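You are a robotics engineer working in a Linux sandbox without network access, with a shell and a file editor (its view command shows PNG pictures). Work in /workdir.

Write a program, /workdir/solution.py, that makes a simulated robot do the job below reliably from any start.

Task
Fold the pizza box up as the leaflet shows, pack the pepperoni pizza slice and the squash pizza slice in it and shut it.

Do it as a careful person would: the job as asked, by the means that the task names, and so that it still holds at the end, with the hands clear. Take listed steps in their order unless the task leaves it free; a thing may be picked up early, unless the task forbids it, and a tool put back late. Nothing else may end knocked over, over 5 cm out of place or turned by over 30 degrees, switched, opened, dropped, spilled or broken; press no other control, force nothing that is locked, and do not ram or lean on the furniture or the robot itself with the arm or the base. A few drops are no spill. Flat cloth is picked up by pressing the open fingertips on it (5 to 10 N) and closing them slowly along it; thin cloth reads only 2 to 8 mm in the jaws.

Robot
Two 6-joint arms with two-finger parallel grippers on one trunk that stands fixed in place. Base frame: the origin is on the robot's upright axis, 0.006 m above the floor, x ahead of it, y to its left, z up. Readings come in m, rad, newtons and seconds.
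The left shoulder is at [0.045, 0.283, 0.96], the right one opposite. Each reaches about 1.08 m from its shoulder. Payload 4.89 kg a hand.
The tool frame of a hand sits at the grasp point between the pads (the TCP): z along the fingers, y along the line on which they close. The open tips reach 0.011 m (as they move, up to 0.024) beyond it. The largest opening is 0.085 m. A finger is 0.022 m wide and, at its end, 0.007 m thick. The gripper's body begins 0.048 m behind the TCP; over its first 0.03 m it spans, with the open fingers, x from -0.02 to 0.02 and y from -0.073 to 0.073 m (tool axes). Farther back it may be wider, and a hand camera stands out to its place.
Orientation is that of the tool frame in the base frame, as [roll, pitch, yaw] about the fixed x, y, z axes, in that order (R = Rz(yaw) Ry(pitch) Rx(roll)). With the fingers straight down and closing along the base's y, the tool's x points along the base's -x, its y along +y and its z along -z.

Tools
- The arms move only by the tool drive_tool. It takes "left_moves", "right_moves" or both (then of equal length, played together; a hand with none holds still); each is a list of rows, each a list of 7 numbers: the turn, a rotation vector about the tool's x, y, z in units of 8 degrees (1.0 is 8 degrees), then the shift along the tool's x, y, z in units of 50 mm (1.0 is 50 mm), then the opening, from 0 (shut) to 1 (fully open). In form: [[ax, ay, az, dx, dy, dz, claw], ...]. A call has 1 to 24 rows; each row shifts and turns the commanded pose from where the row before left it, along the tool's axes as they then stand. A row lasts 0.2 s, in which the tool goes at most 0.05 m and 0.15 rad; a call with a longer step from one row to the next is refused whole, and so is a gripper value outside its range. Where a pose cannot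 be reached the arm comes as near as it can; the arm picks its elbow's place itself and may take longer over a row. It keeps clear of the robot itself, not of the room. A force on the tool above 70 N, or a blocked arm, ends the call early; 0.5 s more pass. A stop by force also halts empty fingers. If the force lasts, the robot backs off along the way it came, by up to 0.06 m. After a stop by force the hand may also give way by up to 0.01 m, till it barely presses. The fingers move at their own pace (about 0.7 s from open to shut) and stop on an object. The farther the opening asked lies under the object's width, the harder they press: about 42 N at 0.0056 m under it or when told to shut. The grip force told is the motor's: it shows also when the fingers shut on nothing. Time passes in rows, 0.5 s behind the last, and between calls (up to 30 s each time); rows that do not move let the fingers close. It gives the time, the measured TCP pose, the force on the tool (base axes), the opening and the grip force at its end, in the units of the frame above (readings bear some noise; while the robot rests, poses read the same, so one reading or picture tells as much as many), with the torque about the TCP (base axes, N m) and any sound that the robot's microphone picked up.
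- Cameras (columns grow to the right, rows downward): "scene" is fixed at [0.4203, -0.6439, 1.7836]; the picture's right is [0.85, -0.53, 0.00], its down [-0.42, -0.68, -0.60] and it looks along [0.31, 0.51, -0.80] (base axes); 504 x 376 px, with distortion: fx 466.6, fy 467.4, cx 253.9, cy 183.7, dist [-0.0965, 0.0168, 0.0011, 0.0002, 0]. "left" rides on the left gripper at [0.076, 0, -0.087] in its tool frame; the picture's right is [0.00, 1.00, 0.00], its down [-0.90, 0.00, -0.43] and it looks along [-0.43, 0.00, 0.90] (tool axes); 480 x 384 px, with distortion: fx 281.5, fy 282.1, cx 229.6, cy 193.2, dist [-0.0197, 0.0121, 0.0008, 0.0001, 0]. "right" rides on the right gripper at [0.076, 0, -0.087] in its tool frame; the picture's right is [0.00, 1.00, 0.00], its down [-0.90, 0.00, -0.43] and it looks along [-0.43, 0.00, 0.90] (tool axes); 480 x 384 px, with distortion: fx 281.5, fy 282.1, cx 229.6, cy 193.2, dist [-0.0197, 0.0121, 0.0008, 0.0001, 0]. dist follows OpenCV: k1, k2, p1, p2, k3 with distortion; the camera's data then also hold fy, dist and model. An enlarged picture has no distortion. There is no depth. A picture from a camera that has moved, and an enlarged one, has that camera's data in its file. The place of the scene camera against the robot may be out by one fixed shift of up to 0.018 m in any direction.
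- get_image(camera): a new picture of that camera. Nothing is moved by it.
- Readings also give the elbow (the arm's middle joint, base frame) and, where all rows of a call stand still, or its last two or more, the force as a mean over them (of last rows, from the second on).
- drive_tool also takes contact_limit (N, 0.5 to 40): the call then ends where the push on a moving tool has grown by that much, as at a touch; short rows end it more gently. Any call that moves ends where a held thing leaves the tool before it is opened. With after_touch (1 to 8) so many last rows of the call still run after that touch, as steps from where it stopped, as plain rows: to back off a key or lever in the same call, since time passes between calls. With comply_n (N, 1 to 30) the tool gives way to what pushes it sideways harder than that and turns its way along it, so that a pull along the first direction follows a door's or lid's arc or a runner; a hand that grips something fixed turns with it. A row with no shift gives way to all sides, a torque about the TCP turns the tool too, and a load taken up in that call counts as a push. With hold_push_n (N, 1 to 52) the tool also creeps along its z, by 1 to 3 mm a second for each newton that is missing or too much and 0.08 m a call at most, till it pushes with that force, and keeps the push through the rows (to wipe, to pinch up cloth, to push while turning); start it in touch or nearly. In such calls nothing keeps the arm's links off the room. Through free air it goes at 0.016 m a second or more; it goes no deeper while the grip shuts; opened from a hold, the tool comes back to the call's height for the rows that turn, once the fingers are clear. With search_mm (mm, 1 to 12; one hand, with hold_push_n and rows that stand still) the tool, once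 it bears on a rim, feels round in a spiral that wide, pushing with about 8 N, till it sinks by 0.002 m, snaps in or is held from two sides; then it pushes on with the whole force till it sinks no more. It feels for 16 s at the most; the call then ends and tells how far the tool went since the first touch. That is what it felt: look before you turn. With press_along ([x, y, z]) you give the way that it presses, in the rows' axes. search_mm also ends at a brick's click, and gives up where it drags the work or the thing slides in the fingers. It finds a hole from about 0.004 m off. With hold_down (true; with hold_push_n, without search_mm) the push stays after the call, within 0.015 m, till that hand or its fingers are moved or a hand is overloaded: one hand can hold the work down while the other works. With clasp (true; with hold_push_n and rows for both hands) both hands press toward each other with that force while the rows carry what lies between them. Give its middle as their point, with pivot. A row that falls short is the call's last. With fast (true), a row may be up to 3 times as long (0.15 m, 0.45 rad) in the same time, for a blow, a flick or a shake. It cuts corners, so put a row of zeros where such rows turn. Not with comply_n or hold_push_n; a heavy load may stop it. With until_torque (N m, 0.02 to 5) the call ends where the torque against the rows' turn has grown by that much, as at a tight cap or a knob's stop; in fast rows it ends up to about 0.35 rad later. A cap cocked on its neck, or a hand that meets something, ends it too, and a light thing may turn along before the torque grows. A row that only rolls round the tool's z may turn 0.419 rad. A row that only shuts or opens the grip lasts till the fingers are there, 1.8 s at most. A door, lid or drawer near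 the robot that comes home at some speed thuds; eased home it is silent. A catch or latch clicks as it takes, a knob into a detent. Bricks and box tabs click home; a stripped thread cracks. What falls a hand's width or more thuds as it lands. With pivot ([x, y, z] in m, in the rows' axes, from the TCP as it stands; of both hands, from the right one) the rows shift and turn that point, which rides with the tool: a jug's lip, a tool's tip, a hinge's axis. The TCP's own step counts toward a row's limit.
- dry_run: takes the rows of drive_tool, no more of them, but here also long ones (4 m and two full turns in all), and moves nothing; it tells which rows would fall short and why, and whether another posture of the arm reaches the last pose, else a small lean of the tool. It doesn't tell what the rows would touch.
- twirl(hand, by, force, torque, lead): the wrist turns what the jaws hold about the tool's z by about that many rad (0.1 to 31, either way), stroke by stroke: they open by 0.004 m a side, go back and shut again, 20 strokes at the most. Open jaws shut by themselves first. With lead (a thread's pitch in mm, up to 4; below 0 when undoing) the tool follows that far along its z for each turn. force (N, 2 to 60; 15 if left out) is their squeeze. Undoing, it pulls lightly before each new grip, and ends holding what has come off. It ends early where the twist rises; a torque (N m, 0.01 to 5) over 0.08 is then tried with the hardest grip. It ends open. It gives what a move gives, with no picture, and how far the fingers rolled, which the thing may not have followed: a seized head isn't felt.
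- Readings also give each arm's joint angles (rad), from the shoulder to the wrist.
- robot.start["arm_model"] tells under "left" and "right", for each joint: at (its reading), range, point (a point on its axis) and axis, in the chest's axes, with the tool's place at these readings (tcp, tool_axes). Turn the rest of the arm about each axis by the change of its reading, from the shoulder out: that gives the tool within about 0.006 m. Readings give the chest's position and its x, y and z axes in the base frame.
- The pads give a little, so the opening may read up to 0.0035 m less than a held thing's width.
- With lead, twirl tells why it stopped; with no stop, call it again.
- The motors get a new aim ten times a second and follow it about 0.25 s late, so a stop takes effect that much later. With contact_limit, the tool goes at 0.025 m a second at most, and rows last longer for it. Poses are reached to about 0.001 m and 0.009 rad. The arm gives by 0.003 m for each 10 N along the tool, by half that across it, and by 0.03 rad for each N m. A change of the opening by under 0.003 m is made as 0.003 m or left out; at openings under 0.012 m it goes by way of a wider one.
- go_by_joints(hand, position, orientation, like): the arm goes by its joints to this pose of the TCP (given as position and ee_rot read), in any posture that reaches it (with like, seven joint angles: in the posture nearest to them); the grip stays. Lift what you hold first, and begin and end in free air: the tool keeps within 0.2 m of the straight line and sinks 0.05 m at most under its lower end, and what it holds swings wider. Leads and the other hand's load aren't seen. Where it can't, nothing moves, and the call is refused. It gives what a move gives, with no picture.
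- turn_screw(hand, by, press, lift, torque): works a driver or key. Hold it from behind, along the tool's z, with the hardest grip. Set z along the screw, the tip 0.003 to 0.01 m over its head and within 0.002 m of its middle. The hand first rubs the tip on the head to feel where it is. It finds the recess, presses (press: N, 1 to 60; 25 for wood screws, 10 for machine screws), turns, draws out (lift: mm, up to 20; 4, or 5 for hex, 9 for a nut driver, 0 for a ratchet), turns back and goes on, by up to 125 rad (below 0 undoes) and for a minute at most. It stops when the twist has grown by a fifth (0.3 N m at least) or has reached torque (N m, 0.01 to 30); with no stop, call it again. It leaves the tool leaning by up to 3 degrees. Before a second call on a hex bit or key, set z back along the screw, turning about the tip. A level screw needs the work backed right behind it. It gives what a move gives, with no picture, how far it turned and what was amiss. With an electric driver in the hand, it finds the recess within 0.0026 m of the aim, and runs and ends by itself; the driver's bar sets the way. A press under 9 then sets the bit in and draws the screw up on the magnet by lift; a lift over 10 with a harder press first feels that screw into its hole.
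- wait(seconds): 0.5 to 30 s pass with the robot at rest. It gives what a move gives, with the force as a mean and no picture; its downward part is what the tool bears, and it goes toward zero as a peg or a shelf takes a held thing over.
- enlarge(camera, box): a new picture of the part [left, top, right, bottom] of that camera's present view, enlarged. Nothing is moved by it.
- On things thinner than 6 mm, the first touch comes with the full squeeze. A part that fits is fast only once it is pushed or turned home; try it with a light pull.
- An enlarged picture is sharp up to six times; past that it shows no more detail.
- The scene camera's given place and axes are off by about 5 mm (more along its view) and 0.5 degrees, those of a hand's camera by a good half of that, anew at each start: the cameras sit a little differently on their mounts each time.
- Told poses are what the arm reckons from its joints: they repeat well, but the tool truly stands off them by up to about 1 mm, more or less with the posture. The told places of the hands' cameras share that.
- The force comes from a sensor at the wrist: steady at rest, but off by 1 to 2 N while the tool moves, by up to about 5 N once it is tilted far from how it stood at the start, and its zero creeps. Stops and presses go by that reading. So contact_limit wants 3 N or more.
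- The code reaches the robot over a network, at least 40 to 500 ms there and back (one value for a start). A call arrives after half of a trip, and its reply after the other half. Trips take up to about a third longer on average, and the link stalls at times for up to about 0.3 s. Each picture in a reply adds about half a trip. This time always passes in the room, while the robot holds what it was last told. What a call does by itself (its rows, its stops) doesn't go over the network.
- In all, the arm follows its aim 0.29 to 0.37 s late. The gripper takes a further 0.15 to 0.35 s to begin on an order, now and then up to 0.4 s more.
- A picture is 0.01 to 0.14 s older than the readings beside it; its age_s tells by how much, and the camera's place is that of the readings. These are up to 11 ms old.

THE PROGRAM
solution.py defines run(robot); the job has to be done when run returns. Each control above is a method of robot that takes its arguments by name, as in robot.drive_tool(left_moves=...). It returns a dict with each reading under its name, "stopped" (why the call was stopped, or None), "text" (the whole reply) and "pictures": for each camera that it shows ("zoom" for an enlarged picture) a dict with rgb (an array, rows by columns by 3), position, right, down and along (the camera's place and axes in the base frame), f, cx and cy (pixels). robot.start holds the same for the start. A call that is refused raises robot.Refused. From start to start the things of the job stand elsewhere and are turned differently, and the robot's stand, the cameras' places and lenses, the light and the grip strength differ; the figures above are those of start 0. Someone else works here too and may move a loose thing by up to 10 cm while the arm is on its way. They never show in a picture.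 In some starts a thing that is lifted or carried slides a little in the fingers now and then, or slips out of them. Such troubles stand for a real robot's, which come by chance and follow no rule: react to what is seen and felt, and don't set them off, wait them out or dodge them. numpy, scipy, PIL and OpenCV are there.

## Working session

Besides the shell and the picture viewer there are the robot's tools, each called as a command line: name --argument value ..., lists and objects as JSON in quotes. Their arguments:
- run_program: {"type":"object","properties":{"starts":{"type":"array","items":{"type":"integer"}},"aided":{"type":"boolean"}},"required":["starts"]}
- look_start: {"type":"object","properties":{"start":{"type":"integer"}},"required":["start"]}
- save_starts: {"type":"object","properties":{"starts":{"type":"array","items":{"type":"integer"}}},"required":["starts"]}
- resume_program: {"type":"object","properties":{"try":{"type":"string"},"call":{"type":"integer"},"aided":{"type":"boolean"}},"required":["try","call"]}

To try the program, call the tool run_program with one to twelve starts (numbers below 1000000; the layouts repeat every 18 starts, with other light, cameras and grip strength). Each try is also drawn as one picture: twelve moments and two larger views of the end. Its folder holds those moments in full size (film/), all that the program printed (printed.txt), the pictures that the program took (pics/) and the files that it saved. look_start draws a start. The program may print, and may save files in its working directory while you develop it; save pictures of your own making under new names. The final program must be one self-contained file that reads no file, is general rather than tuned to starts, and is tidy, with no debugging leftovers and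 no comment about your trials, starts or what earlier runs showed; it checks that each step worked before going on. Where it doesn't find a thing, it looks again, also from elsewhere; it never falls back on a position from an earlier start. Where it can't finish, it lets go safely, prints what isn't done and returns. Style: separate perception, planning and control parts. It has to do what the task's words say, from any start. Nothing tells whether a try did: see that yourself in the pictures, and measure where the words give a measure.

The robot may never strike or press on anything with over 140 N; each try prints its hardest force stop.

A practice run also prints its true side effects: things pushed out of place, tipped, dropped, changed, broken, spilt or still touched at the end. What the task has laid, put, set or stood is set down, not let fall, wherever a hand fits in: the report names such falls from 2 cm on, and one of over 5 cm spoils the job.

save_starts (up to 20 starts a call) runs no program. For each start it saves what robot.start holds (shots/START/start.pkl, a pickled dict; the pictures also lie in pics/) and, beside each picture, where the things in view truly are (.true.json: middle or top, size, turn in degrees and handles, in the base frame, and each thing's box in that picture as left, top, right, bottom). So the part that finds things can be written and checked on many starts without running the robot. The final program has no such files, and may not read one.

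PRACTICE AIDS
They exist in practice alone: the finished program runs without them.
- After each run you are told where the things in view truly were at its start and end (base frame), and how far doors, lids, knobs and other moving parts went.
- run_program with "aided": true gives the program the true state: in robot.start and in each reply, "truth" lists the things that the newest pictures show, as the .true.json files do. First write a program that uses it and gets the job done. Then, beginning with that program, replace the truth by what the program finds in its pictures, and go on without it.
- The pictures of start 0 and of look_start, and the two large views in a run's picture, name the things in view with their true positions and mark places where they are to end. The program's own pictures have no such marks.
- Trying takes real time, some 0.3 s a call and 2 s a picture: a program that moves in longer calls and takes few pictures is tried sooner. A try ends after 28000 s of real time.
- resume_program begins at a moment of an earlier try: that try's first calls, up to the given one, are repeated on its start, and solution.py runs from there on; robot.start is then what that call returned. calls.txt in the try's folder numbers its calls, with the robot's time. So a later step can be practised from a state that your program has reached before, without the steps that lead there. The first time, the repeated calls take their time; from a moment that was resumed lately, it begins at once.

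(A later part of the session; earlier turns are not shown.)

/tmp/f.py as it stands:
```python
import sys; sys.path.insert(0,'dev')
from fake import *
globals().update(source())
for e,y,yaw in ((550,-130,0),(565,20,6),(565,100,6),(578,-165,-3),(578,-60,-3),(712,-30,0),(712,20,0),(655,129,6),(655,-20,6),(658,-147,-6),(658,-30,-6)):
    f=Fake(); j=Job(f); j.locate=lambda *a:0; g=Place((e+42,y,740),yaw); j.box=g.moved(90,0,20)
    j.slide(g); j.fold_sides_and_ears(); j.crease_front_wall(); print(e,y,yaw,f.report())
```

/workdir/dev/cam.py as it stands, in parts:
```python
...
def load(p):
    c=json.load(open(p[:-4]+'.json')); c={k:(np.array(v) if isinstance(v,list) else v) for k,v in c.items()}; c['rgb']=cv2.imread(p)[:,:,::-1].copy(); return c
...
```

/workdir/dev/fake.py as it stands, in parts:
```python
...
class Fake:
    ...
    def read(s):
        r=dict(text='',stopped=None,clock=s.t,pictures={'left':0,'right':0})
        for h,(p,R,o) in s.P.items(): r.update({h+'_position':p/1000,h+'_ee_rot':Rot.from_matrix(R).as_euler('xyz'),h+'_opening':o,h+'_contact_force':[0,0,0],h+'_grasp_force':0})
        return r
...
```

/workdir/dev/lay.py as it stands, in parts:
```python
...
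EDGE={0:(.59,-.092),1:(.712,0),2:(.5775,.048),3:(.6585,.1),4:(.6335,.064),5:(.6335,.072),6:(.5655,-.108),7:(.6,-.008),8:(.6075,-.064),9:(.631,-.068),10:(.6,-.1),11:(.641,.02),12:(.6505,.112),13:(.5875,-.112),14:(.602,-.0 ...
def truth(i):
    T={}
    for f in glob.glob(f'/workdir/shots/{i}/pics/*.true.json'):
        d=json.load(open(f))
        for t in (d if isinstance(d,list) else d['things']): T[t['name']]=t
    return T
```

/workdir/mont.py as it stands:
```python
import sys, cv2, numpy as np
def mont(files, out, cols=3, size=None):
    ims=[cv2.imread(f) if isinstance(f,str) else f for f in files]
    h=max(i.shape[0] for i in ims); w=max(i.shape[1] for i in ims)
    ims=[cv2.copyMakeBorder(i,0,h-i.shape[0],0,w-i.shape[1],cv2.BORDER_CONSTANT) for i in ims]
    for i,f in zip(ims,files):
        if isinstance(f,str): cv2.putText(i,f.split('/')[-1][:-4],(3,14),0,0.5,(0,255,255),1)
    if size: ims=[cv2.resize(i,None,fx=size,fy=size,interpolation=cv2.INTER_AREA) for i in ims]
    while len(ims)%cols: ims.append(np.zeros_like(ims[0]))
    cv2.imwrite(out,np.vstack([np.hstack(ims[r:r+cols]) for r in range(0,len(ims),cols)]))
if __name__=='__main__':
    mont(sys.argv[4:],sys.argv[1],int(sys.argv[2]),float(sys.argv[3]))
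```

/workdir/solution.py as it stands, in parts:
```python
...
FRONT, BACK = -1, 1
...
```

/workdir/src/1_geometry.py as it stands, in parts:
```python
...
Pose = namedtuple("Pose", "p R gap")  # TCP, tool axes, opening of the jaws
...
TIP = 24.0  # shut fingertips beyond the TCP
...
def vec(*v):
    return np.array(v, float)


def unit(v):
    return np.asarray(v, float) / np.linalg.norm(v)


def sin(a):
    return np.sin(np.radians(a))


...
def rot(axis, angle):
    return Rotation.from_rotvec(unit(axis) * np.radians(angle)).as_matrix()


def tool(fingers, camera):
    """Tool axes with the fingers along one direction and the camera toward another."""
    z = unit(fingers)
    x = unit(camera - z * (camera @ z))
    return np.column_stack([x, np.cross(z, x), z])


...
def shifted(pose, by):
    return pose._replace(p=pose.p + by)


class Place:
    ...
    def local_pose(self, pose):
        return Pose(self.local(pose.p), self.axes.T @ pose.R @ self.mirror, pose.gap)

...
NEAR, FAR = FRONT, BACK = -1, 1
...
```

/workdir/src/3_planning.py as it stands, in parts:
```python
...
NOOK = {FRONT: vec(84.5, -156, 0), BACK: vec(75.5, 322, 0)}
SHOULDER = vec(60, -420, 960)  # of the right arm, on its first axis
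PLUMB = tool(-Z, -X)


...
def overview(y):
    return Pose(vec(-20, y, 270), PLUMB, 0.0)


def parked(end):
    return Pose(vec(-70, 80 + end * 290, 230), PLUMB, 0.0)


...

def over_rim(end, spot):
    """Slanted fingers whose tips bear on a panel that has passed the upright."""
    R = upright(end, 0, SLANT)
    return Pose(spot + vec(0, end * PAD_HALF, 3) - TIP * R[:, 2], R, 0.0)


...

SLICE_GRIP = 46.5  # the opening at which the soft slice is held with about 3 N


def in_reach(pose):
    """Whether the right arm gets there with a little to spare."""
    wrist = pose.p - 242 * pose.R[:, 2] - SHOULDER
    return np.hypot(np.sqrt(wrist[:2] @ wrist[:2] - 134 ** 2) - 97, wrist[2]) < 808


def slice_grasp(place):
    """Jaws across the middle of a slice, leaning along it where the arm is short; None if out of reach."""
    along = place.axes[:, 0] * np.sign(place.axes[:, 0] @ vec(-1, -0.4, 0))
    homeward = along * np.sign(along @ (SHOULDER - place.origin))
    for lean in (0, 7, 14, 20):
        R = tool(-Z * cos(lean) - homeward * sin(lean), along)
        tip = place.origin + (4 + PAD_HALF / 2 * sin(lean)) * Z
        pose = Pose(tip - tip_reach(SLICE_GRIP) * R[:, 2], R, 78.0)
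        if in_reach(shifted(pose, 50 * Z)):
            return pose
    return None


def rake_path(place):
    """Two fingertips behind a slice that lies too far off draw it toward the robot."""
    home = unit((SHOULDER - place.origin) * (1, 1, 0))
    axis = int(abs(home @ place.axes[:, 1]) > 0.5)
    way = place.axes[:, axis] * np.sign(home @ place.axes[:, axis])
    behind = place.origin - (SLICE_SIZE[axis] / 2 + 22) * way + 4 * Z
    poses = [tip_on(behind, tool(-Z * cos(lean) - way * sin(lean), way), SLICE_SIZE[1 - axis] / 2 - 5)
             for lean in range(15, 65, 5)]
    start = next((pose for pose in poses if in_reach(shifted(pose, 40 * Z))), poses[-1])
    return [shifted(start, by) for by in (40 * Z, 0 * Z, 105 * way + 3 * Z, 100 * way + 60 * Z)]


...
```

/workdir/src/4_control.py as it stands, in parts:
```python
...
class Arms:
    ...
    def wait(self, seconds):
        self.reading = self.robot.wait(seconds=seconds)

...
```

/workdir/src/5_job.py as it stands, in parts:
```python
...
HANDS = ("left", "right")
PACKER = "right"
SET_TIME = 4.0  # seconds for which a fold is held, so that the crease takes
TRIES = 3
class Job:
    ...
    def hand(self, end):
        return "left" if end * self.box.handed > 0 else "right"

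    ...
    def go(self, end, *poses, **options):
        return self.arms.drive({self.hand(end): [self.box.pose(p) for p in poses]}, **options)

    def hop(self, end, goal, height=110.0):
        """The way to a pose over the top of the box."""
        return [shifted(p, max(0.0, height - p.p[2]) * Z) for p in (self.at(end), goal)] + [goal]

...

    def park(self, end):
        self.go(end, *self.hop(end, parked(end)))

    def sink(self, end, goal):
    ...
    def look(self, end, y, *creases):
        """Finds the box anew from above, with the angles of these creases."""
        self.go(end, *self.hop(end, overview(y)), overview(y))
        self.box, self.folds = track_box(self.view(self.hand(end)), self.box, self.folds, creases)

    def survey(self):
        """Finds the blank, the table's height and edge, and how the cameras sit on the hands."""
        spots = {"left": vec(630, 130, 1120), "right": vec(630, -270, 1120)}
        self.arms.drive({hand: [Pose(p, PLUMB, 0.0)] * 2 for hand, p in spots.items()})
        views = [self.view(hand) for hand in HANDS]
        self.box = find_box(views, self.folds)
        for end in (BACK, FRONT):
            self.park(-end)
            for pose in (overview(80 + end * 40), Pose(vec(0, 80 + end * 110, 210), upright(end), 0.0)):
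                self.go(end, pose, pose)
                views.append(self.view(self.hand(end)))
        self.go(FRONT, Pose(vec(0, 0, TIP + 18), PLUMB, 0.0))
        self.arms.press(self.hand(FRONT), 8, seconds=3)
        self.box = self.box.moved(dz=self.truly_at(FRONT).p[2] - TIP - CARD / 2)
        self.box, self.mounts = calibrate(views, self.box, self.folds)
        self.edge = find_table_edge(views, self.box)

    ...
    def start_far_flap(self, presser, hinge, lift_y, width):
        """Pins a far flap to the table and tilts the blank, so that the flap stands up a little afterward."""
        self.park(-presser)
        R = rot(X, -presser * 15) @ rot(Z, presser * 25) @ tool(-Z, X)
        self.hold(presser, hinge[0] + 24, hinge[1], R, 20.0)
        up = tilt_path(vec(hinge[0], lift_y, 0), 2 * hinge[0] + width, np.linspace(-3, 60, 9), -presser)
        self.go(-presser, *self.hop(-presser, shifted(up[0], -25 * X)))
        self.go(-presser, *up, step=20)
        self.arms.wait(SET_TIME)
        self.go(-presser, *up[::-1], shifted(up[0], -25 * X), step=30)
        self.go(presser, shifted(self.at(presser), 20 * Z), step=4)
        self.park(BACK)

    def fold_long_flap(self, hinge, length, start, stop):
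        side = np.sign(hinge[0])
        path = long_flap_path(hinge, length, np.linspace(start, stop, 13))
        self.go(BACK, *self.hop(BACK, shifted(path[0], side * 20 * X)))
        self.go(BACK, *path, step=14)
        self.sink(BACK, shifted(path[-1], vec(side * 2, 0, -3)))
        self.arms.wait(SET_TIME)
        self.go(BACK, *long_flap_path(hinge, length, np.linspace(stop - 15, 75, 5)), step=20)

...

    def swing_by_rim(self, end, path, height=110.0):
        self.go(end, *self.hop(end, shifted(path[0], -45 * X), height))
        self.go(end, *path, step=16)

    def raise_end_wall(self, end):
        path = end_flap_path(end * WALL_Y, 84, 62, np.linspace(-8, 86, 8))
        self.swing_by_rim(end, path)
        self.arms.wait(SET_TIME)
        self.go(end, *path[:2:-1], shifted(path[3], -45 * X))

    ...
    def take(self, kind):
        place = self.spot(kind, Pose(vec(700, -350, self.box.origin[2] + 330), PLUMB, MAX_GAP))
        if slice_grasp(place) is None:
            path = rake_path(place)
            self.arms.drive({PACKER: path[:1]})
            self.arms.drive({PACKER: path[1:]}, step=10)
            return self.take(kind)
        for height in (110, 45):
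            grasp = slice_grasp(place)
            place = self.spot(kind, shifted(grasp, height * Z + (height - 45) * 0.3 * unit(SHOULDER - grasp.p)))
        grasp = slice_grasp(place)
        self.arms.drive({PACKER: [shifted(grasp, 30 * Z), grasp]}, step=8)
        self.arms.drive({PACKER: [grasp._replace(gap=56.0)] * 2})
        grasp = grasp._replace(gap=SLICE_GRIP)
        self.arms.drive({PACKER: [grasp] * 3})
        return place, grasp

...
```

```bash
cd /workdir && cat dev/hook.py dev/aid.py dev/fake.py dev/f.py dev/lay.py dev/cam.py
```

```text
# ---------------- development hooks
import sys
np.set_printoptions(precision=1, suppress=True, linewidth=200)
_LOG=open('log.txt','w')
def log(*a): print(*a,file=_LOG,flush=True)
TRUTH={}; VERBOSE=[True]
AB={'left side':'LS','right side':'RS','left front ear':'LF','right front ear':'RF','left back ear':'LB','right back ear':'RB','front wall':'FW','wall top':'WT','inner wall':'IW','back wall':'BW','lid':'LD','left lid wing':'LW','right lid wing':'RW','lid flap':'FL'}
EDGES={0:(0.807,0.09,0.59,-0.092),1:(0.854,-0.034,0.712,0),2:(0.754,-0.165,0.5775,0.048),3:(0.782,-0.147,0.6585,0.1),4:(0.779,-0.059,0.6335,0.064),5:(0.759,-0.118,0.6335,0.072),6:(0.752,0.1,0.5655,-0.108),7:(0.744,-0.084,0.6,-0.008),8:(0.808,-0.02,0.6075,-0.064),9:(0.777,-0.021,0.631,-0.068),10:(0.81,0.094,0.6,-0.1),11:(0.82,-0.015,0.641,0.02),12:(0.864,-0.084,0.6505,0.112),13:(0.807,0.05,0.5875,-0.112),14:(0.754,-0.02,0.602,-0.004),15:(0.741,0.014,0.616,-0.108),16:(0.799,0.129,0.655,-0.112),17:(0.77,0.101,0.5515,0.02)}
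class Spy:
    """logs every call: only the hinge angles / box pose that changed"""
    def __init__(s,robot):
        s._r=robot; s.start=robot.start; s.Refused=robot.Refused; s.n=0; s.seen={}; s.note(robot.start,'start',{})
    def note(s,r,name,kw):
        for t in r.get('truth') or []: TRUTH[t['name'].replace('pizza box ','')]=dict(t,t=s.n)
        out=[]
        for k,v in AB.items():
            if k in TRUTH and abs(TRUTH[k]['now']-s.seen.get(k,0))>1.5: s.seen[k]=TRUTH[k]['now']; out.append(f"{v}{s.seen[k]:.0f}")
        for k in ('pizza box','pepperoni pizza slice','squash pizza slice'):
            if k in TRUTH:
                b=TRUTH[k]; q=np.array([*(1000*np.array(b['centre'])),b['yaw'],b.get('tilt',0)])
                if np.abs(q-s.seen.get(k,0)).max()>1.2: s.seen[k]=q; out.append(k[:3]+str(np.int32(np.round(q)).tolist()).replace(' ',''))
        for h in ('left','right'):
            if h+'_moves' in kw:
                f=np.array(r[h+'_contact_force'])
                if np.linalg.norm(f)>4: out.append(h[0].upper()+str(np.int32(np.round(f)).tolist()).replace(' ',''))
                if r[h+'_grasp_force']>1.5 and r[h+'_opening']>.001: out.append(f"grip {1000*r[h+'_opening']:.1f}/{r[h+'_grasp_force']}")
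        if name in ('drive_tool','wait'):
            out+=['>>'+l[:90] for l in r['text'].split('\n') if not l.startswith(('clock','left_','right_','chest','left joints','right joints'))]
        f=sys._getframe(2)
        while f.f_back and f.f_code.co_name in ('drive','go','press','wait','call','<lambda>','both','shot'): f=f.f_back
        if out and VERBOSE[0]: log(s.n,f.f_code.co_name[:14],' '.join(out))
    def __getattr__(s,name):
        def call(**kw):
            r=getattr(s._r,name)(**kw); s.n+=1; s.note(r,name,kw); return r
        return call
def true_box():
    T=TRUTH; b=T['pizza box']; c=1000*np.array(b['centre'])
    M={'left side':(-86.5,0),'right side':(86.5,0),'front wall':(0,-91.5),'back wall':(0,91.5)}
    if abs(T.get('back wall',{'now':0})['now'])<2: M.update({'lid':(0,139.4),'lid flap':(0,312.7),'left lid wing':(-82.1,226.4),'right lid wing':(82.1,226.4)})
    ks=[k for k in M if k in T and T[k]['t']==b['t']]
    a=np.array([0]+[complex(*M[k]) for k in ks]); w=np.array([complex(*c[:2])]+[1000*complex(*T[k]['pivot'][:2]) for k in ks])
    q=((w-w.mean())*np.conj(a-a.mean())).sum()+3000*np.exp(1j*np.radians(b['yaw'])); q/=abs(q); o=w.mean()-q*a.mean(); yaw=np.degrees(np.angle(q))
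    return Place((o.real,o.imag,1000*np.mean(b['foot_top_z']+[b['centre'][2]])),wrap(yaw,180),1 if abs(yaw)<90 else -1)
def true_state():
    box=true_box(); b=TRUTH['pizza box']
    if 'z' not in TRUTH: TRUTH['z']=box.origin[2]; TRUTH['start']=box
    box.origin[2]=TRUTH['z']; n,f=('left','right') if box.handed>0 else ('right','left'); folds={'base':0.0}
    for k in PANELS:
        if k!='base': folds[k]=TRUTH.get(k.replace('near',n).replace('far',f).replace('wing','lid wing').replace('flap','lid flap'),{'now':0})['now']
    return box,folds
def true_edge():
    box=TRUTH['start']; e=min(EDGES.values(),key=lambda e:np.hypot(e[0]*1000-box.origin[0],e[1]*1000-box.origin[1]))
    return Place((1000*e[2],0,box.origin[2]),-np.degrees(np.arctan(e[3])),box.handed)
def true_slice(kind):
    t=TRUTH[kind+' pizza slice']; return Place(1000*vec(*t['centre'][:2],t['foot_top_z'][0]),t['yaw'])
import pickle
_view=Job.view; LOOKS=[]
def view(self,hand):
    A=self.arms; pic=A.picture(hand); A.picture=lambda h: pic
    try: v=_view(self,hand)
    finally: del A.picture
    f=sys._getframe(1); tag=[]
    while f.f_code.co_name!='run' and f.f_back: tag.append(f.f_code.co_name); f=f.f_back
    pl=lambda b: b and (b.origin.tolist(),float(b.yaw),b.handed)
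    d=dict(n=A.robot.n,tag='/'.join(tag[::-1]),hand=hand,pic=dict(pic,rgb=cv2.imencode('.png',pic['rgb'])[1]),own=tuple(A.measured(hand)),other=tuple(A.measured(HANDS[hand=='left'])),box=pl(self.box),folds=dict(self.folds),mount=self.mounts[hand],creases=sys._getframe(1).f_locals.get('creases'))
    if 'pizza box' in TRUTH:
        b,fo=true_state(); d.update(tbox=pl(b),tfolds=fo,slices={k:TRUTH.get(k+' pizza slice') for k in ('pepperoni','squash')})
    with open('looks.pkl','ab') as o: pickle.dump(d,o)
    return v
Job.view=view
_run=run
def run(robot):
    s=Spy(robot)
    if 'pizza box' in TRUTH: true_state()
    _run(s)

def track_box(view,box,folds,creases): return true_state()
def find_box(views,folds): return true_state()[0]
def calibrate(views,box,folds): log('touch z err',box.origin[2]-TRUTH['z']); return true_state()[0],{h:np.zeros(6) for h in HANDS}
def find_table_edge(views,box): return true_edge()
def find_slice(view,kind,box): return true_slice(kind)
"""kinematic stand-in: joint margins and arm-arm clearance per step"""
import sys,glob,numpy as np
from scipy.spatial.transform import Rotation as Rot
def arm(h,p,R,o=0):
    m=np.array([1,1,1.]) if h=='right' else np.array([1,-1,1.]); B=np.array([60,-420,960.]); Z=np.array([0,0,1.])
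    z=R[:,2]*m; x=R[:,0]*m; y=R[:,1]*m; p=p*m; C=p-242*z-B
    q1=np.arctan2(C[1],C[0])-np.arcsin(min(1,134/np.hypot(C[0],C[1])))
    er=np.array([np.cos(q1),np.sin(q1),0]); el=np.array([-er[1],er[0],0])
    a5=np.cross(z,el); a5/=np.linalg.norm(a5); W=C-100*a5; d=np.hypot(W@er,W[2]); dd=min(d,816.8)
    q5=np.arccos(z@el); q6=np.arctan2(np.cross(-a5,x)@z,-a5@x)
    q3=np.pi-np.arccos((425**2+392**2-dd*dd)/(2*425*392)); q2=np.arctan2(W@er,W[2])-np.arccos((425**2+dd*dd-392**2)/(2*425*dd))
    q4=q2+q3+np.arctan2(a5[2],a5@er); E=425*(er*np.sin(q2)+Z*np.cos(q2))
    caps=[(B+E+7*el,B+W-127*el,45),(B+W-170*el,B+W,45),(B+W-60*a5,B+C,45),(B+C-60*z,p-120*z,42),(p-80*z,p-120*z,38),(p-55*z-15*y,p-55*z+15*y,22),(p-105*z+40*x,p-100*z+80*x,22)]
    g=o*500; t=p+(24-13*(o/.085)**2)*z
    for a in (-1,1):
        for b in (-1,1): caps+=[(t-6*z+a*(g+6)*y+5*b*x,t-42*z+a*(g+6)*y+5*b*x,6.5),(t-48*z+a*(g+19)*y+11*b*x,p-66*z+a*(52+g*.3)*y+11*b*x,9),(p-66*z+a*(52+g*.3)*y+11*b*x,p-85*z+a*30*y+11*b*x,9)]
    return dict(reach=816.8-d,q2=1.955-q2,q3=2.862-q3,q4=4.765-q4,q5=min(q5,np.pi-q5),q6=q6),[(a*m,b*m,r) for a,b,r in caps]
T=np.linspace(0,1,9)[:,None]
def balls(c): return np.vstack([a+(b-a)*T for a,b,r in c]),np.repeat([r for *_,r in c],len(T))
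class Fake:
    class Refused(Exception): pass
    def __init__(s):
        R=np.diag([-1.,1,-1]); s.P={'left':[np.array([550,250,1050.]),R,.085],'right':[np.array([500,-400,1050.]),R,.085]}; s.t=0; s.n=0; s.M={}; s.q6={'left':0,'right':0}; s.start=s.read()
    def read(s):
        r=dict(text='',stopped=None,clock=s.t,pictures={'left':0,'right':0})
        for h,(p,R,o) in s.P.items(): r.update({h+'_position':p/1000,h+'_ee_rot':Rot.from_matrix(R).as_euler('xyz'),h+'_opening':o,h+'_contact_force':[0,0,0],h+'_grasp_force':0})
        return r
    def wait(s,seconds): s.t+=seconds; return s.read()
    def get_image(s,**k): return s.read()
    def drive_tool(s,**k):
        f=sys._getframe(1)
        while f.f_code.co_name in ('drive','go','press','both','<lambda>','spot','swing_by_rim'): f=f.f_back
        tag=f.f_code.co_name; tag=f.f_back.f_code.co_name+'/'+tag if tag in('hold','park','look','fold_long_flap','start_far_flap') else tag
        mv={h:k[h+'_moves'] for h in s.P if h+'_moves' in k}; s.n+=1; s.t+=.9
        for i in range(len(next(iter(mv.values())))):
            s.t+=.2; cs={}
            for h,(p,R,o) in s.P.items():
                if h in mv:
                    r=np.array(mv[h][i]); assert np.linalg.norm(r[3:6])<=1 and np.radians(8)*np.linalg.norm(r[:3])<=.15
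                    s.P[h]=[p+R@r[3:6]*50,R@Rot.from_rotvec(r[:3]*8,degrees=True).as_matrix(),r[6]*.085]
                q,cs[h]=arm(h,*s.P[h]); s.q6[h]+=(q['q6']-s.q6[h]+np.pi)%(2*np.pi)-np.pi; q['q6']=3.054-abs(s.q6[h])
                if h in mv:
                    for n,v in q.items(): s.M[tag,n]=min(s.M.get((tag,n),1e9),v)
            (a,ra),(b,rb)=balls(cs['left']),balls(cs['right'])
            s.M[tag,'gap']=min(s.M.get((tag,'gap'),1e9),(np.linalg.norm(a[:,None]-b,axis=2)-ra[:,None]-rb).min())
        r=s.read()
        if 'contact_limit' in k: r['stopped']='as was asked'
        return r
    def report(s):
        L=dict(reach=15,q2=.08,q3=.08,q4=.08,q5=.3,q6=.08,gap=15)
        return f'{s.t:.0f}s '+' '.join(f'{t}:{n}={v:.2g}' for (t,n),v in s.M.items() if v<L[n])
def source():
    g={}; exec(''.join(open(f).read() for f in sorted(glob.glob('/workdir/src/*.py'))),g); return g
import sys; sys.path.insert(0,'dev')
from fake import *
from lay import *
G=source(); globals().update(G)
for i in range(18):
    T=truth(i); b=T['pizza box']; h=1 if abs(b['yaw'])<90 else -1; B=Place(1000*np.array(b['centre']),wrap(b['yaw'],180),h); e=EDGE[i]
    S={k:Place(1000*vec(*T[k+' pizza slice']['centre'][:2],T[k+' pizza slice']['foot_top_z'][0]),T[k+' pizza slice']['yaw']) for k in ('pepperoni','squash')}
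    def rake(p,_r=rake_path):
        path=_r(p); p.origin[:2]+=(path[2].p-path[1].p)[:2]*.85; return path
    G.update(View=lambda *a:0,track_box=lambda v,b,f,c:(b,{k:20*(k in('far side','far wing')) for k in f}),find_box=lambda *a:B,calibrate=lambda *a:(B,{'left':0,'right':0}),find_table_edge=lambda *a:Place((1000*e[0],0,B.origin[2]),-np.degrees(np.arctan(e[1])),h),find_slice=lambda v,k,b:S[k],rake_path=rake)
    f=Fake(); run(f); print(i,f.report())
import json,glob,numpy as np
EDGE={0:(.59,-.092),1:(.712,0),2:(.5775,.048),3:(.6585,.1),4:(.6335,.064),5:(.6335,.072),6:(.5655,-.108),7:(.6,-.008),8:(.6075,-.064),9:(.631,-.068),10:(.6,-.1),11:(.641,.02),12:(.6505,.112),13:(.5875,-.112),14:(.602,-.004),15:(.616,-.108),16:(.655,-.112),17:(.5515,.02)}
def truth(i):
    T={}
    for f in glob.glob(f'/workdir/shots/{i}/pics/*.true.json'):
        d=json.load(open(f))
        for t in (d if isinstance(d,list) else d['things']): T[t['name']]=t
    return T
import numpy as np, json, cv2
def load(p):
    c=json.load(open(p[:-4]+'.json')); c={k:(np.array(v) if isinstance(v,list) else v) for k,v in c.items()}; c['rgb']=cv2.imread(p)[:,:,::-1].copy(); return c
def proj(c,P):
    d=np.asarray(P)-c['position']; z=d@c['along']; x=d@c['right']/z; y=d@c['down']/z
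    if 'dist' in c:
        k1,k2,p1,p2,k3=c['dist']; r=x*x+y*y; g=1+k1*r+k2*r*r
        x,y=x*g+2*p1*x*y+p2*(r+2*x*x),y*g+p1*(r+2*y*y)+2*p2*x*y
    return np.stack([c['cx']+c['f']*x,c['cy']+c.get('fy',c['f'])*y],-1)
def rect(c,o,ex,ey,w,h):
    j,i=np.meshgrid(np.arange(w),np.arange(h)); P=o+j[...,None]*ex+i[...,None]*ey
    uv=proj(c,P).astype(np.float32); return cv2.remap(c['rgb'],uv[...,0],uv[...,1],cv2.INTER_CUBIC)
```

```bash
cd /workdir && time python3 dev/f.py; python3 - <<'E'
import sys; sys.path.insert(0,'dev')
from lay import *
for i in range(18):
    T=truth(i); b=T['pizza box']; print(i,np.round(b['centre'],3),b['yaw'],EDGE[i],[ (np.round(T[k+' pizza slice']['centre'][:2],3).tolist(),T[k+' pizza slice']['yaw']) for k in ('pepperoni','squash')])
E
```

```text
0 512s survey:reach=-27 slide_to_edge/look:reach=-27 push:reach=-27
1 512s survey:reach=4.9 slide_to_edge/look:reach=8.3 push:reach=8.3
2 511s 
3 514s survey:reach=12
4 513s 
5 509s 
6 512s survey:reach=-0.092 slide_to_edge/look:reach=-0.092 push:reach=-0.092 fold_wings/fold_long_flap:q3=0.034 fold_flap:q3=-0.018
7 510s 
8 511s 
9 511s 
10 517s survey:reach=-43 slide_to_edge/look:reach=-43 push:reach=-43
11 514s 
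12 513s survey/park:reach=11
13 513s survey:reach=-17 slide_to_edge/look:reach=-17 push:reach=-17
14 510s 
15 510s 
16 530s survey:reach=-63 slide_to_edge/look:reach=-63 push:reach=-63 take:reach=-0.8
17 522s 
0 [0.807 0.09  0.735] 10.0 (0.59, -0.092) [([0.863, -0.338], 22.0), ([0.831, -0.243], 15.0)]
1 [ 0.854 -0.034  0.749] 30.0 (0.712, 0) [([0.896, -0.441], -7.0), ([0.915, -0.342], -14.0)]
2 [ 0.754 -0.165  0.744] 10.0 (0.5775, 0.048) [([0.842, -0.444], 175.0), ([0.826, -0.542], 168.0)]
3 [ 0.782 -0.147  0.739] -16.0 (0.6585, 0.1) [([0.764, -0.524], -103.0), ([0.86, -0.552], -110.0)]
4 [ 0.779 -0.059  0.734] -27.0 (0.6335, 0.064) [([0.869, -0.412], -108.0), ([0.962, -0.449], -115.0)]
5 [ 0.759 -0.118  0.734] 3.0 (0.6335, 0.072) [([0.913, -0.395], -154.0), ([0.95, -0.488], -161.0)]
6 [0.752 0.1   0.734] -1.0 (0.5655, -0.108) [([0.839, -0.316], 46.0), ([0.771, -0.242], 39.0)]
7 [ 0.744 -0.084  0.75 ] 6.0 (0.6, -0.008) [([0.945, -0.298], 172.0), ([0.925, -0.396], 165.0)]
8 [ 0.808 -0.02   0.736] -6.0 (0.6075, -0.064) [([0.927, -0.413], 24.0), ([0.893, -0.319], 17.0)]
9 [ 0.777 -0.021  0.745] -3.0 (0.631, -0.068) [([0.956, -0.338], 164.0), ([0.923, -0.433], 157.0)]
10 [0.81  0.094 0.747] 1.0 (0.6, -0.1) [([0.902, -0.273], 112.0), ([0.807, -0.305], 105.0)]
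11 [ 0.82  -0.015  0.745] 21.0 (0.641, 0.02) [([0.89, -0.448], -21.0), ([0.933, -0.358], -28.0)]
12 [ 0.864 -0.084  0.738] 35.0 (0.6505, 0.112) [([0.77, -0.372], -124.0), ([0.849, -0.434], -131.0)]
13 [0.807 0.05  0.742] -3.0 (0.5875, -0.112) [([0.829, -0.285], -115.0), ([0.916, -0.334], -122.0)]
14 [ 0.754 -0.02   0.734] 15.0 (0.602, -0.004) [([0.866, -0.403], 78.0), ([0.77, -0.376], 71.0)]
15 [0.741 0.014 0.743] 16.0 (0.616, -0.108) [([0.863, -0.304], -86.0), ([0.963, -0.305], -93.0)]
16 [0.799 0.129 0.744] -12.0 (0.655, -0.112) [([0.949, -0.234], -47.0), ([1.027, -0.172], -54.0)]
17 [0.77  0.101 0.744] -152.0 (0.5515, 0.02) [([0.788, -0.427], 52.0), ([0.713, -0.361], 45.0)]
real	0m44.008s
user	0m37.891s
sys	0m6.247s
```

```bash
cd /workdir && python3 mont.py v/a.png 3 1 shots/0/pics/000_scene.png shots/0/pics/000_left.png shots/0/pics/000_right.png shots/16/pics/000_scene.png shots/17/pics/000_scene.png shots/6/pics/000_scene.png; ls shots/0/pics; ls runs | tail -3
```

```text
000_left.json
000_left.png
000_left.true.json
000_right.json
000_right.png
000_right.true.json
000_scene.json
000_scene.png
000_scene.true.json
032_start1
033_start1
034_start1
```

View /workdir/v/a.png

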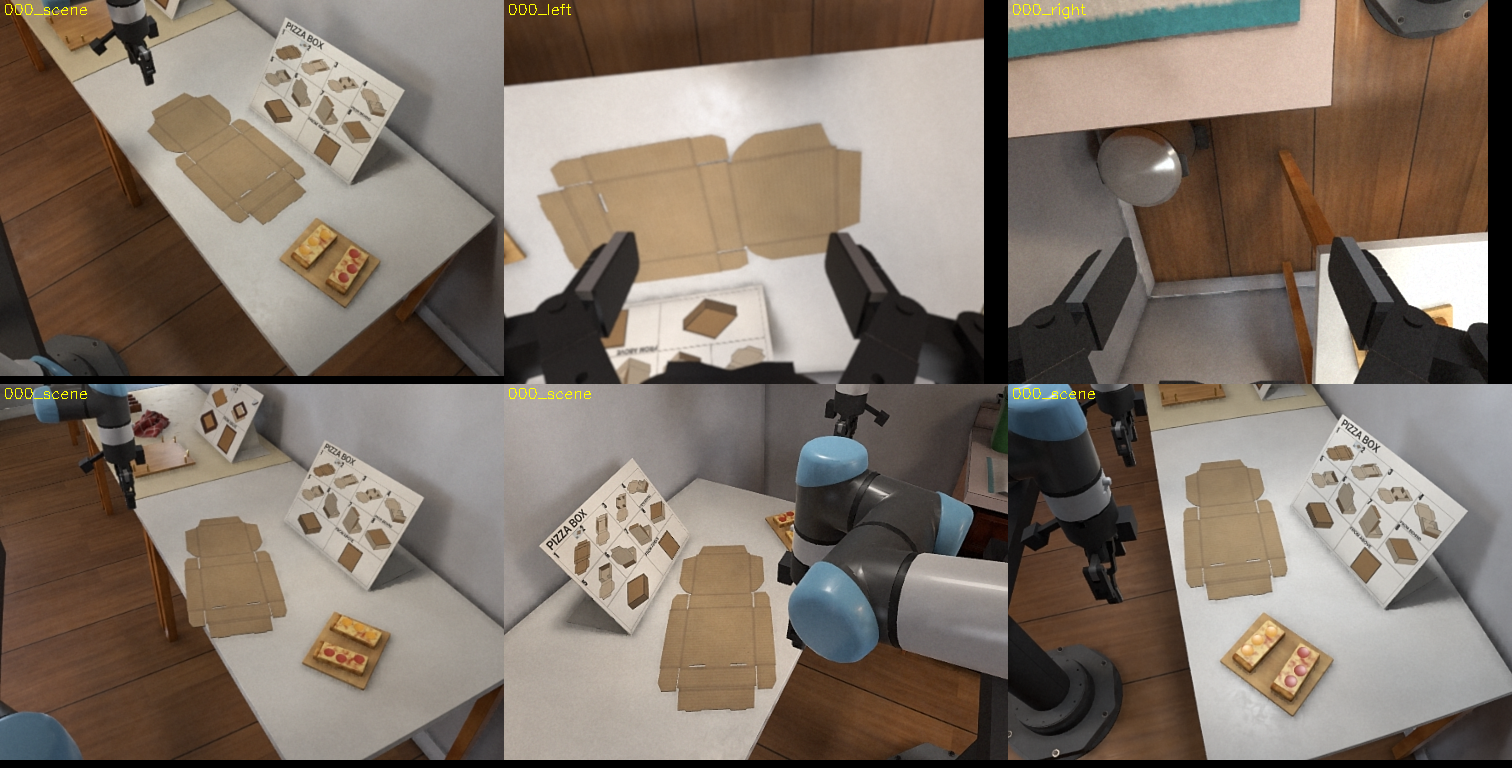

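```bash
cd /workdir && ls v | head -40; ls runs; ls runs/001*/pics runs/002*/pics 2>/dev/null | head -30
```

```text
a.png
b.png
m0.png
m1.png
002_start15
003_start9
004_start6
005_start6
006_start6
007_start6
008_start6
009_start6
010_start6
011_start6
012_start8
013_start8
014_start8
015_start8
016_start8
017_start8
018_start8
019_start8
020_start8
021_start1
022_start1
023_start1
024_start1
025_start1
026_start1
027_start1
028_start1
029_start1
030_start1
031_start1
032_start1
033_start1
034_start1
runs/002_start15/pics:
000_left.json
000_left.png
000_right.json
000_right.png
000_scene.json
000_scene.png
001_zoom.json
001_zoom.png
002_zoom.json
002_zoom.png
003_zoom.json
003_zoom.png
004_zoom.json
004_zoom.png
005_zoom.json
005_zoom.png
006_zoom.json
006_zoom.png
007_zoom.json
007_zoom.png
008_zoom.json
008_zoom.png
009_zoom.json
009_zoom.png
010_zoom.json
010_zoom.png
```

```bash
cd /workdir && python3 mont.py v/a.png 3 1 $(ls runs/002_start15/pics/*zoom.png | head -6); python3 -c "
import cv2; print(cv2.imread('v/a.png').shape)"
```

```text
(752, 1512, 3)
```

View /workdir/runs/002_start15/pics/001_zoom.png

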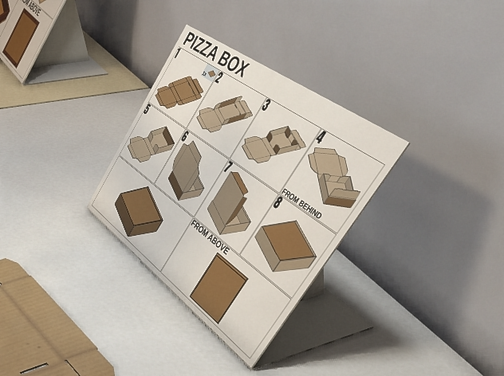

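View /workdir/v/a.png

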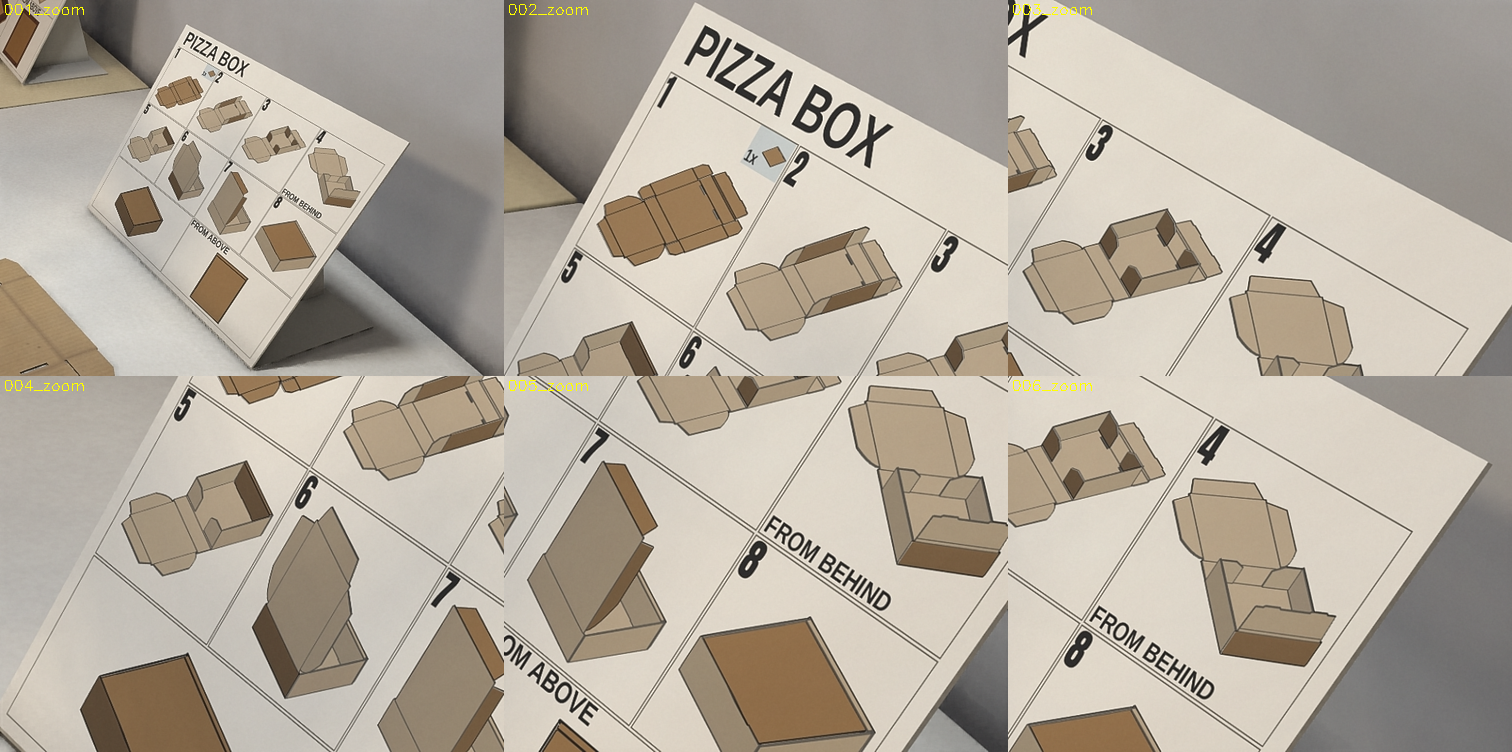

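save_starts --starts '[18,19,24,34,35,52,53,60]'

```text
shots/18: start.pkl, pics/000_scene.true.json, pics/000_right.true.json, pics/000_left.true.json
shots/19: start.pkl, pics/000_scene.true.json, pics/000_right.true.json, pics/000_left.true.json
shots/24: start.pkl, pics/000_scene.true.json, pics/000_right.true.json, pics/000_left.true.json
shots/34: start.pkl, pics/000_scene.true.json, pics/000_right.true.json, pics/000_left.true.json
shots/35: start.pkl, pics/000_scene.true.json, pics/000_right.true.json, pics/000_left.true.json
shots/52: start.pkl, pics/000_scene.true.json, pics/000_right.true.json, pics/000_left.true.json
shots/53: start.pkl, pics/000_scene.true.json, pics/000_right.true.json, pics/000_left.true.json
shots/60: start.pkl, pics/000_scene.true.json, pics/000_right.true.json, pics/000_left.true.json
```

```bash
cd /workdir && python3 - <<'E'
import sys,pickle; sys.path.insert(0,'dev')
from lay import *
for i in (0,18,1,19,6,24,60,16,34,52,17,35,53):
    T=truth(i); b=T['pizza box']; s=pickle.load(open(f'shots/{i}/start.pkl','rb')); print(i,np.round(b['centre'],3),b['yaw'],[ (np.round(T[k+' pizza slice']['centre'][:2],3).tolist(),T[k+' pizza slice']['yaw']) for k in ('pepperoni','squash') if k+' pizza slice' in T],s['left_position'],s['right_position'])
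T=truth(0)
for k in T: print(k, {a:b for a,b in T[k].items() if a not in('name','box')}) if k in ('pizza box','pizza box lid','pizza box left side','pepperoni pizza slice','squash pizza slice','pizza box inner wall') or not k.startswith('pizza box') else print(k)
E
```

```text
0 [0.807 0.09  0.735] 10.0 [([0.863, -0.338], 22.0), ([0.831, -0.243], 15.0)] [0.6274, 0.2232, 1.0729] [0.385, -0.6386, 1.0487]
18 [0.807 0.09  0.734] 10.0 [([0.863, -0.338], 22.0), ([0.831, -0.243], 15.0)] [0.576, 0.2596, 1.0015] [0.5837, -0.2314, 1.0188]
1 [ 0.854 -0.034  0.749] 30.0 [([0.896, -0.441], -7.0), ([0.915, -0.342], -14.0)] [0.5537, 0.0826, 1.0517] [0.5004, -0.3878, 1.0525]
19 [ 0.854 -0.034  0.734] 30.0 [([0.896, -0.441], -7.0), ([0.915, -0.342], -14.0)] [0.626, 0.1771, 1.0111] [0.6484, -0.4211, 0.9984]
6 [0.752 0.1   0.734] -1.0 [([0.839, -0.316], 46.0), ([0.771, -0.242], 39.0)] [0.549, 0.1127, 1.0506] [0.5473, -0.2432, 1.0734]
24 [0.752 0.1   0.751] -1.0 [([0.839, -0.316], 46.0), ([0.771, -0.242], 39.0)] [0.6004, 0.1196, 1.0231] [0.5002, -0.2525, 1.0918]
60 [0.752 0.1   0.749] -1.0 [([0.839, -0.316], 46.0), ([0.771, -0.242], 39.0)] [0.6206, 0.2259, 0.9855] [0.5855, -0.2924, 1.0051]
16 [0.799 0.129 0.744] -12.0 [([0.949, -0.234], -47.0), ([1.027, -0.172], -54.0)] [0.5628, 0.2029, 1.0516] [0.3931, -0.6153, 1.0321]
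34 [0.799 0.129 0.748] -12.0 [([0.949, -0.234], -47.0), ([1.027, -0.172], -54.0)] [0.6625, 0.2809, 1.044] [0.5424, -0.2887, 0.998]
52 [0.799 0.129 0.742] -12.0 [([0.949, -0.234], -47.0), ([1.027, -0.172], -54.0)] [0.6181, 0.2374, 1.0335] [0.5562, -0.2382, 0.9836]
17 [0.77  0.101 0.744] -152.0 [([0.788, -0.427], 52.0), ([0.713, -0.361], 45.0)] [0.532, 0.1757, 1.0067] [0.6302, -0.3358, 1.0717]
35 [0.77  0.101 0.743] -152.0 [([0.788, -0.427], 52.0), ([0.713, -0.361], 45.0)] [0.6403, 0.1745, 1.0143] [0.7273, -0.352, 1.0059]
53 [0.77  0.101 0.74 ] -152.0 [([0.788, -0.427], 52.0), ([0.713, -0.361], 45.0)] [0.6365, 0.1477, 0.973] [0.6586, -0.3477, 1.0235]
pizza box {'centre': [0.807, 0.09, 0.735], 'size': [0.173, 0.183, 0.003], 'yaw': 10.0, 'tilt': 0, 'foot_top_z': [0.733, 0.736]}
pepperoni pizza slice {'centre': [0.863, -0.338, 0.753], 'size': [0.125, 0.054, 0.02], 'yaw': 22.0, 'tilt': 0, 'foot_top_z': [0.743, 0.763]}
pizza box inside
squash pizza slice {'centre': [0.831, -0.243, 0.753], 'size': [0.125, 0.054, 0.02], 'yaw': 15.0, 'tilt': 0, 'foot_top_z': [0.743, 0.763]}
pizza box left back ear
pizza box left lid wing
pizza box back wall
pizza box lid {'centre': [0.768, 0.313, 0.735], 'moves': 'turns', 'axis': [0.98, 0.17, 0.0], 'pivot': [0.783, 0.227, 0.735], 'now': 0.0, 'shut_open': [90.0, 0.0]}
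pizza box left side {'centre': [0.698, 0.071, 0.735], 'moves': 'turns', 'axis': [-0.17, 0.98, 0.0], 'pivot': [0.722, 0.075, 0.735], 'now': 0.0, 'shut_open': [90.0, 0.0]}
pizza box lid flap
pizza box right lid wing
pizza box right back ear
pizza box left front ear
```

```bash
cd /workdir && python3 - <<'E'
import re
p='src/3_planning.py'; s=open(p).read()
s=s.replace('''SHOULDER = vec(60, -420, 960)  # of the right arm, on its first axis
PLUMB = tool(-Z, -X)
''','''SHOULDER = {"left": vec(60, 420, 960), "right": vec(60, -420, 960)}  # on the arm's first axis
PLUMB = tool(-Z, -X)


def in_reach(hand, pose):
    """Whether the arm gets there with a little to spare."""
    wrist = pose.p - 242 * pose.R[:, 2] - SHOULDER[hand]
    return np.hypot(np.sqrt(wrist[:2] @ wrist[:2] - 134 ** 2) - 97, wrist[2]) < 805


def homeward(hand, point):
    return unit((SHOULDER[hand] - point) * (1, 1, 0))


def drawn_in(hand, pose):
    """A pose in free air, brought as much nearer to the shoulder as the arm needs."""
    home = homeward(hand, pose.p)
    while not in_reach(hand, shifted(pose, -25 * home)):
        pose = shifted(pose, 10 * home)
    return pose
''')
s=s.replace('''def in_reach(pose):
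    """Whether the right arm gets there with a little to spare."""
    wrist = pose.p - 242 * pose.R[:, 2] - SHOULDER
    return np.hypot(np.sqrt(wrist[:2] @ wrist[:2] - 134 ** 2) - 97, wrist[2]) < 808


''','')
s=s.replace('''SLICE_GRIP = 46.5''','''PACKER = "right"
SLICE_GRIP = 46.5''')
s=s.replace('''    homeward = along * np.sign(along @ (SHOULDER - place.origin))''','''    back = along * np.sign(along @ homeward(PACKER, place.origin))''').replace("- homeward * sin(lean), along)","- back * sin(lean), along)")
s=s.replace("in_reach(shifted(pose, 50 * Z))","in_reach(PACKER, shifted(pose, 50 * Z))").replace("in_reach(shifted(pose, 40 * Z))","in_reach(PACKER, shifted(pose, 40 * Z))")
s=s.replace("home = unit((SHOULDER - place.origin) * (1, 1, 0))","home = homeward(PACKER, place.origin)")
s=s.replace('''def over_rim(end, spot):''','''def way_under(pose):
    """Slanted fingers come in along their own length, a little clear of the rim."""
    beside = shifted(pose, -10 * X)
    return [shifted(beside, -55 * pose.R[:, 2]), beside]


def over_rim(end, spot):''')
open(p,'w').write(s)
p='src/5_job.py'; s=open(p).read()
s=s.replace('PACKER = "right"\n','')
s=s.replace('''    def park(self, end):
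        self.go(end, *self.hop(end, parked(end)))
''','''    def fly(self, end, pose):
        """Goes to a pose high in the air, or as near to it as the arm reaches."""
        pose = self.box.local_pose(drawn_in(self.hand(end), self.box.pose(pose)))
        self.go(end, *self.hop(end, pose))

    def park(self, end):
        self.fly(end, parked(end))
''')
s=s.replace("self.go(end, *self.hop(end, overview(y)), overview(y))","self.fly(end, overview(y))")
s=s.replace('''                self.go(end, pose, pose)
                views''','''                self.fly(end, pose)
                views''')
s=s.replace("unit(SHOULDER - grasp.p)","homeward(PACKER, grasp.p)")
s=s.replace('''        self.go(-presser, *self.hop(-presser, shifted(up[0], -25 * X)))
        self.go(-presser, *up, step=20)
        self.arms.wait(SET_TIME)
        self.go(-presser, *up[::-1], shifted(up[0], -25 * X), step=30)''','''        self.swing_by_rim(-presser, up)
        self.arms.wait(SET_TIME)
        self.go(-presser, *(way_under(up[0]) + up)[::-1], step=30)''')
s=s.replace('''        self.go(BACK, *self.hop(BACK, shifted(path[0], side * 20 * X)))
        self.go(BACK, *path, step=14)
''','''        entry = way_under(path[0]) if side == NEAR else [shifted(path[0], 20 * X)]
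        self.go(BACK, *self.hop(BACK, entry[0]))
        self.go(BACK, *entry[1:], *path, step=14)
''')
s=s.replace('''    def swing_by_rim(self, end, path, height=110.0):
        self.go(end, *self.hop(end, shifted(path[0], -45 * X), height))
        self.go(end, *path, step=16)
''','''    def swing_by_rim(self, end, path):
        outside, beside = way_under(path[0])
        self.go(end, *self.hop(end, outside))
        self.go(end, beside, *path, step=16)
''')
s=s.replace("self.go(end, *path[:2:-1], shifted(path[3], -45 * X))","self.go(end, *path[:2:-1], shifted(path[3], -45 * X))")
open(p,'w').write(s)
E
python3 dev/f.py
```

```text
0 512s fly:reach=12 fold_wings/fold_long_flap:q3=0.063
1 512s 
2 510s 
3 513s 
4 512s 
5 509s 
6 511s fold_wings/fold_long_flap:q3=-0.02 fold_flap:q3=-0.0099
7 509s 
8 511s 
9 511s 
10 517s survey:reach=14 fly:reach=5.5 fold_wings/fold_long_flap:q3=0.079
11 513s 
12 512s 
13 513s 
14 509s 
15 509s 
16 529s survey:reach=3.1 fly:reach=-5.3 take:reach=11
17 522s 
```

```bash
cd /workdir && python3 - <<'E'
p='src/3_planning.py'; s=open(p).read()
s=s.replace('''    """Slanted fingers come in along their own length, a little clear of the rim."""
    beside = shifted(pose, -10 * X)
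    return [shifted(beside, -55 * pose.R[:, 2]), beside]
''','''    """Fingers come in along their own length, a little clear of the rim, and take on their slant."""
    beside, steeper = shifted(pose, -10 * X), rot(Y, 20) @ pose.R
    return [Pose(beside.p - 31 * pose.R[:, 2] - TIP * steeper[:, 2], steeper, 0.0), beside]
''')
open(p,'w').write(s)
p='src/5_job.py'; s=open(p).read()
s=s.replace("Pose(vec(0, 0, TIP + 18), PLUMB, 0.0)","Pose(vec(-40, -50, TIP + 18), PLUMB, 0.0)")
open(p,'w').write(s)
E
python3 dev/f.py; ./build.sh dev/hook.py dev/aid.py
```

```text
0 511s 
1 511s 
2 510s 
3 513s 
4 512s 
5 508s 
6 510s 
7 508s 
8 510s 
9 510s 
10 515s 
11 513s 
12 511s 
13 512s 
14 508s 
15 508s 
16 528s take:reach=11
17 521s 
```

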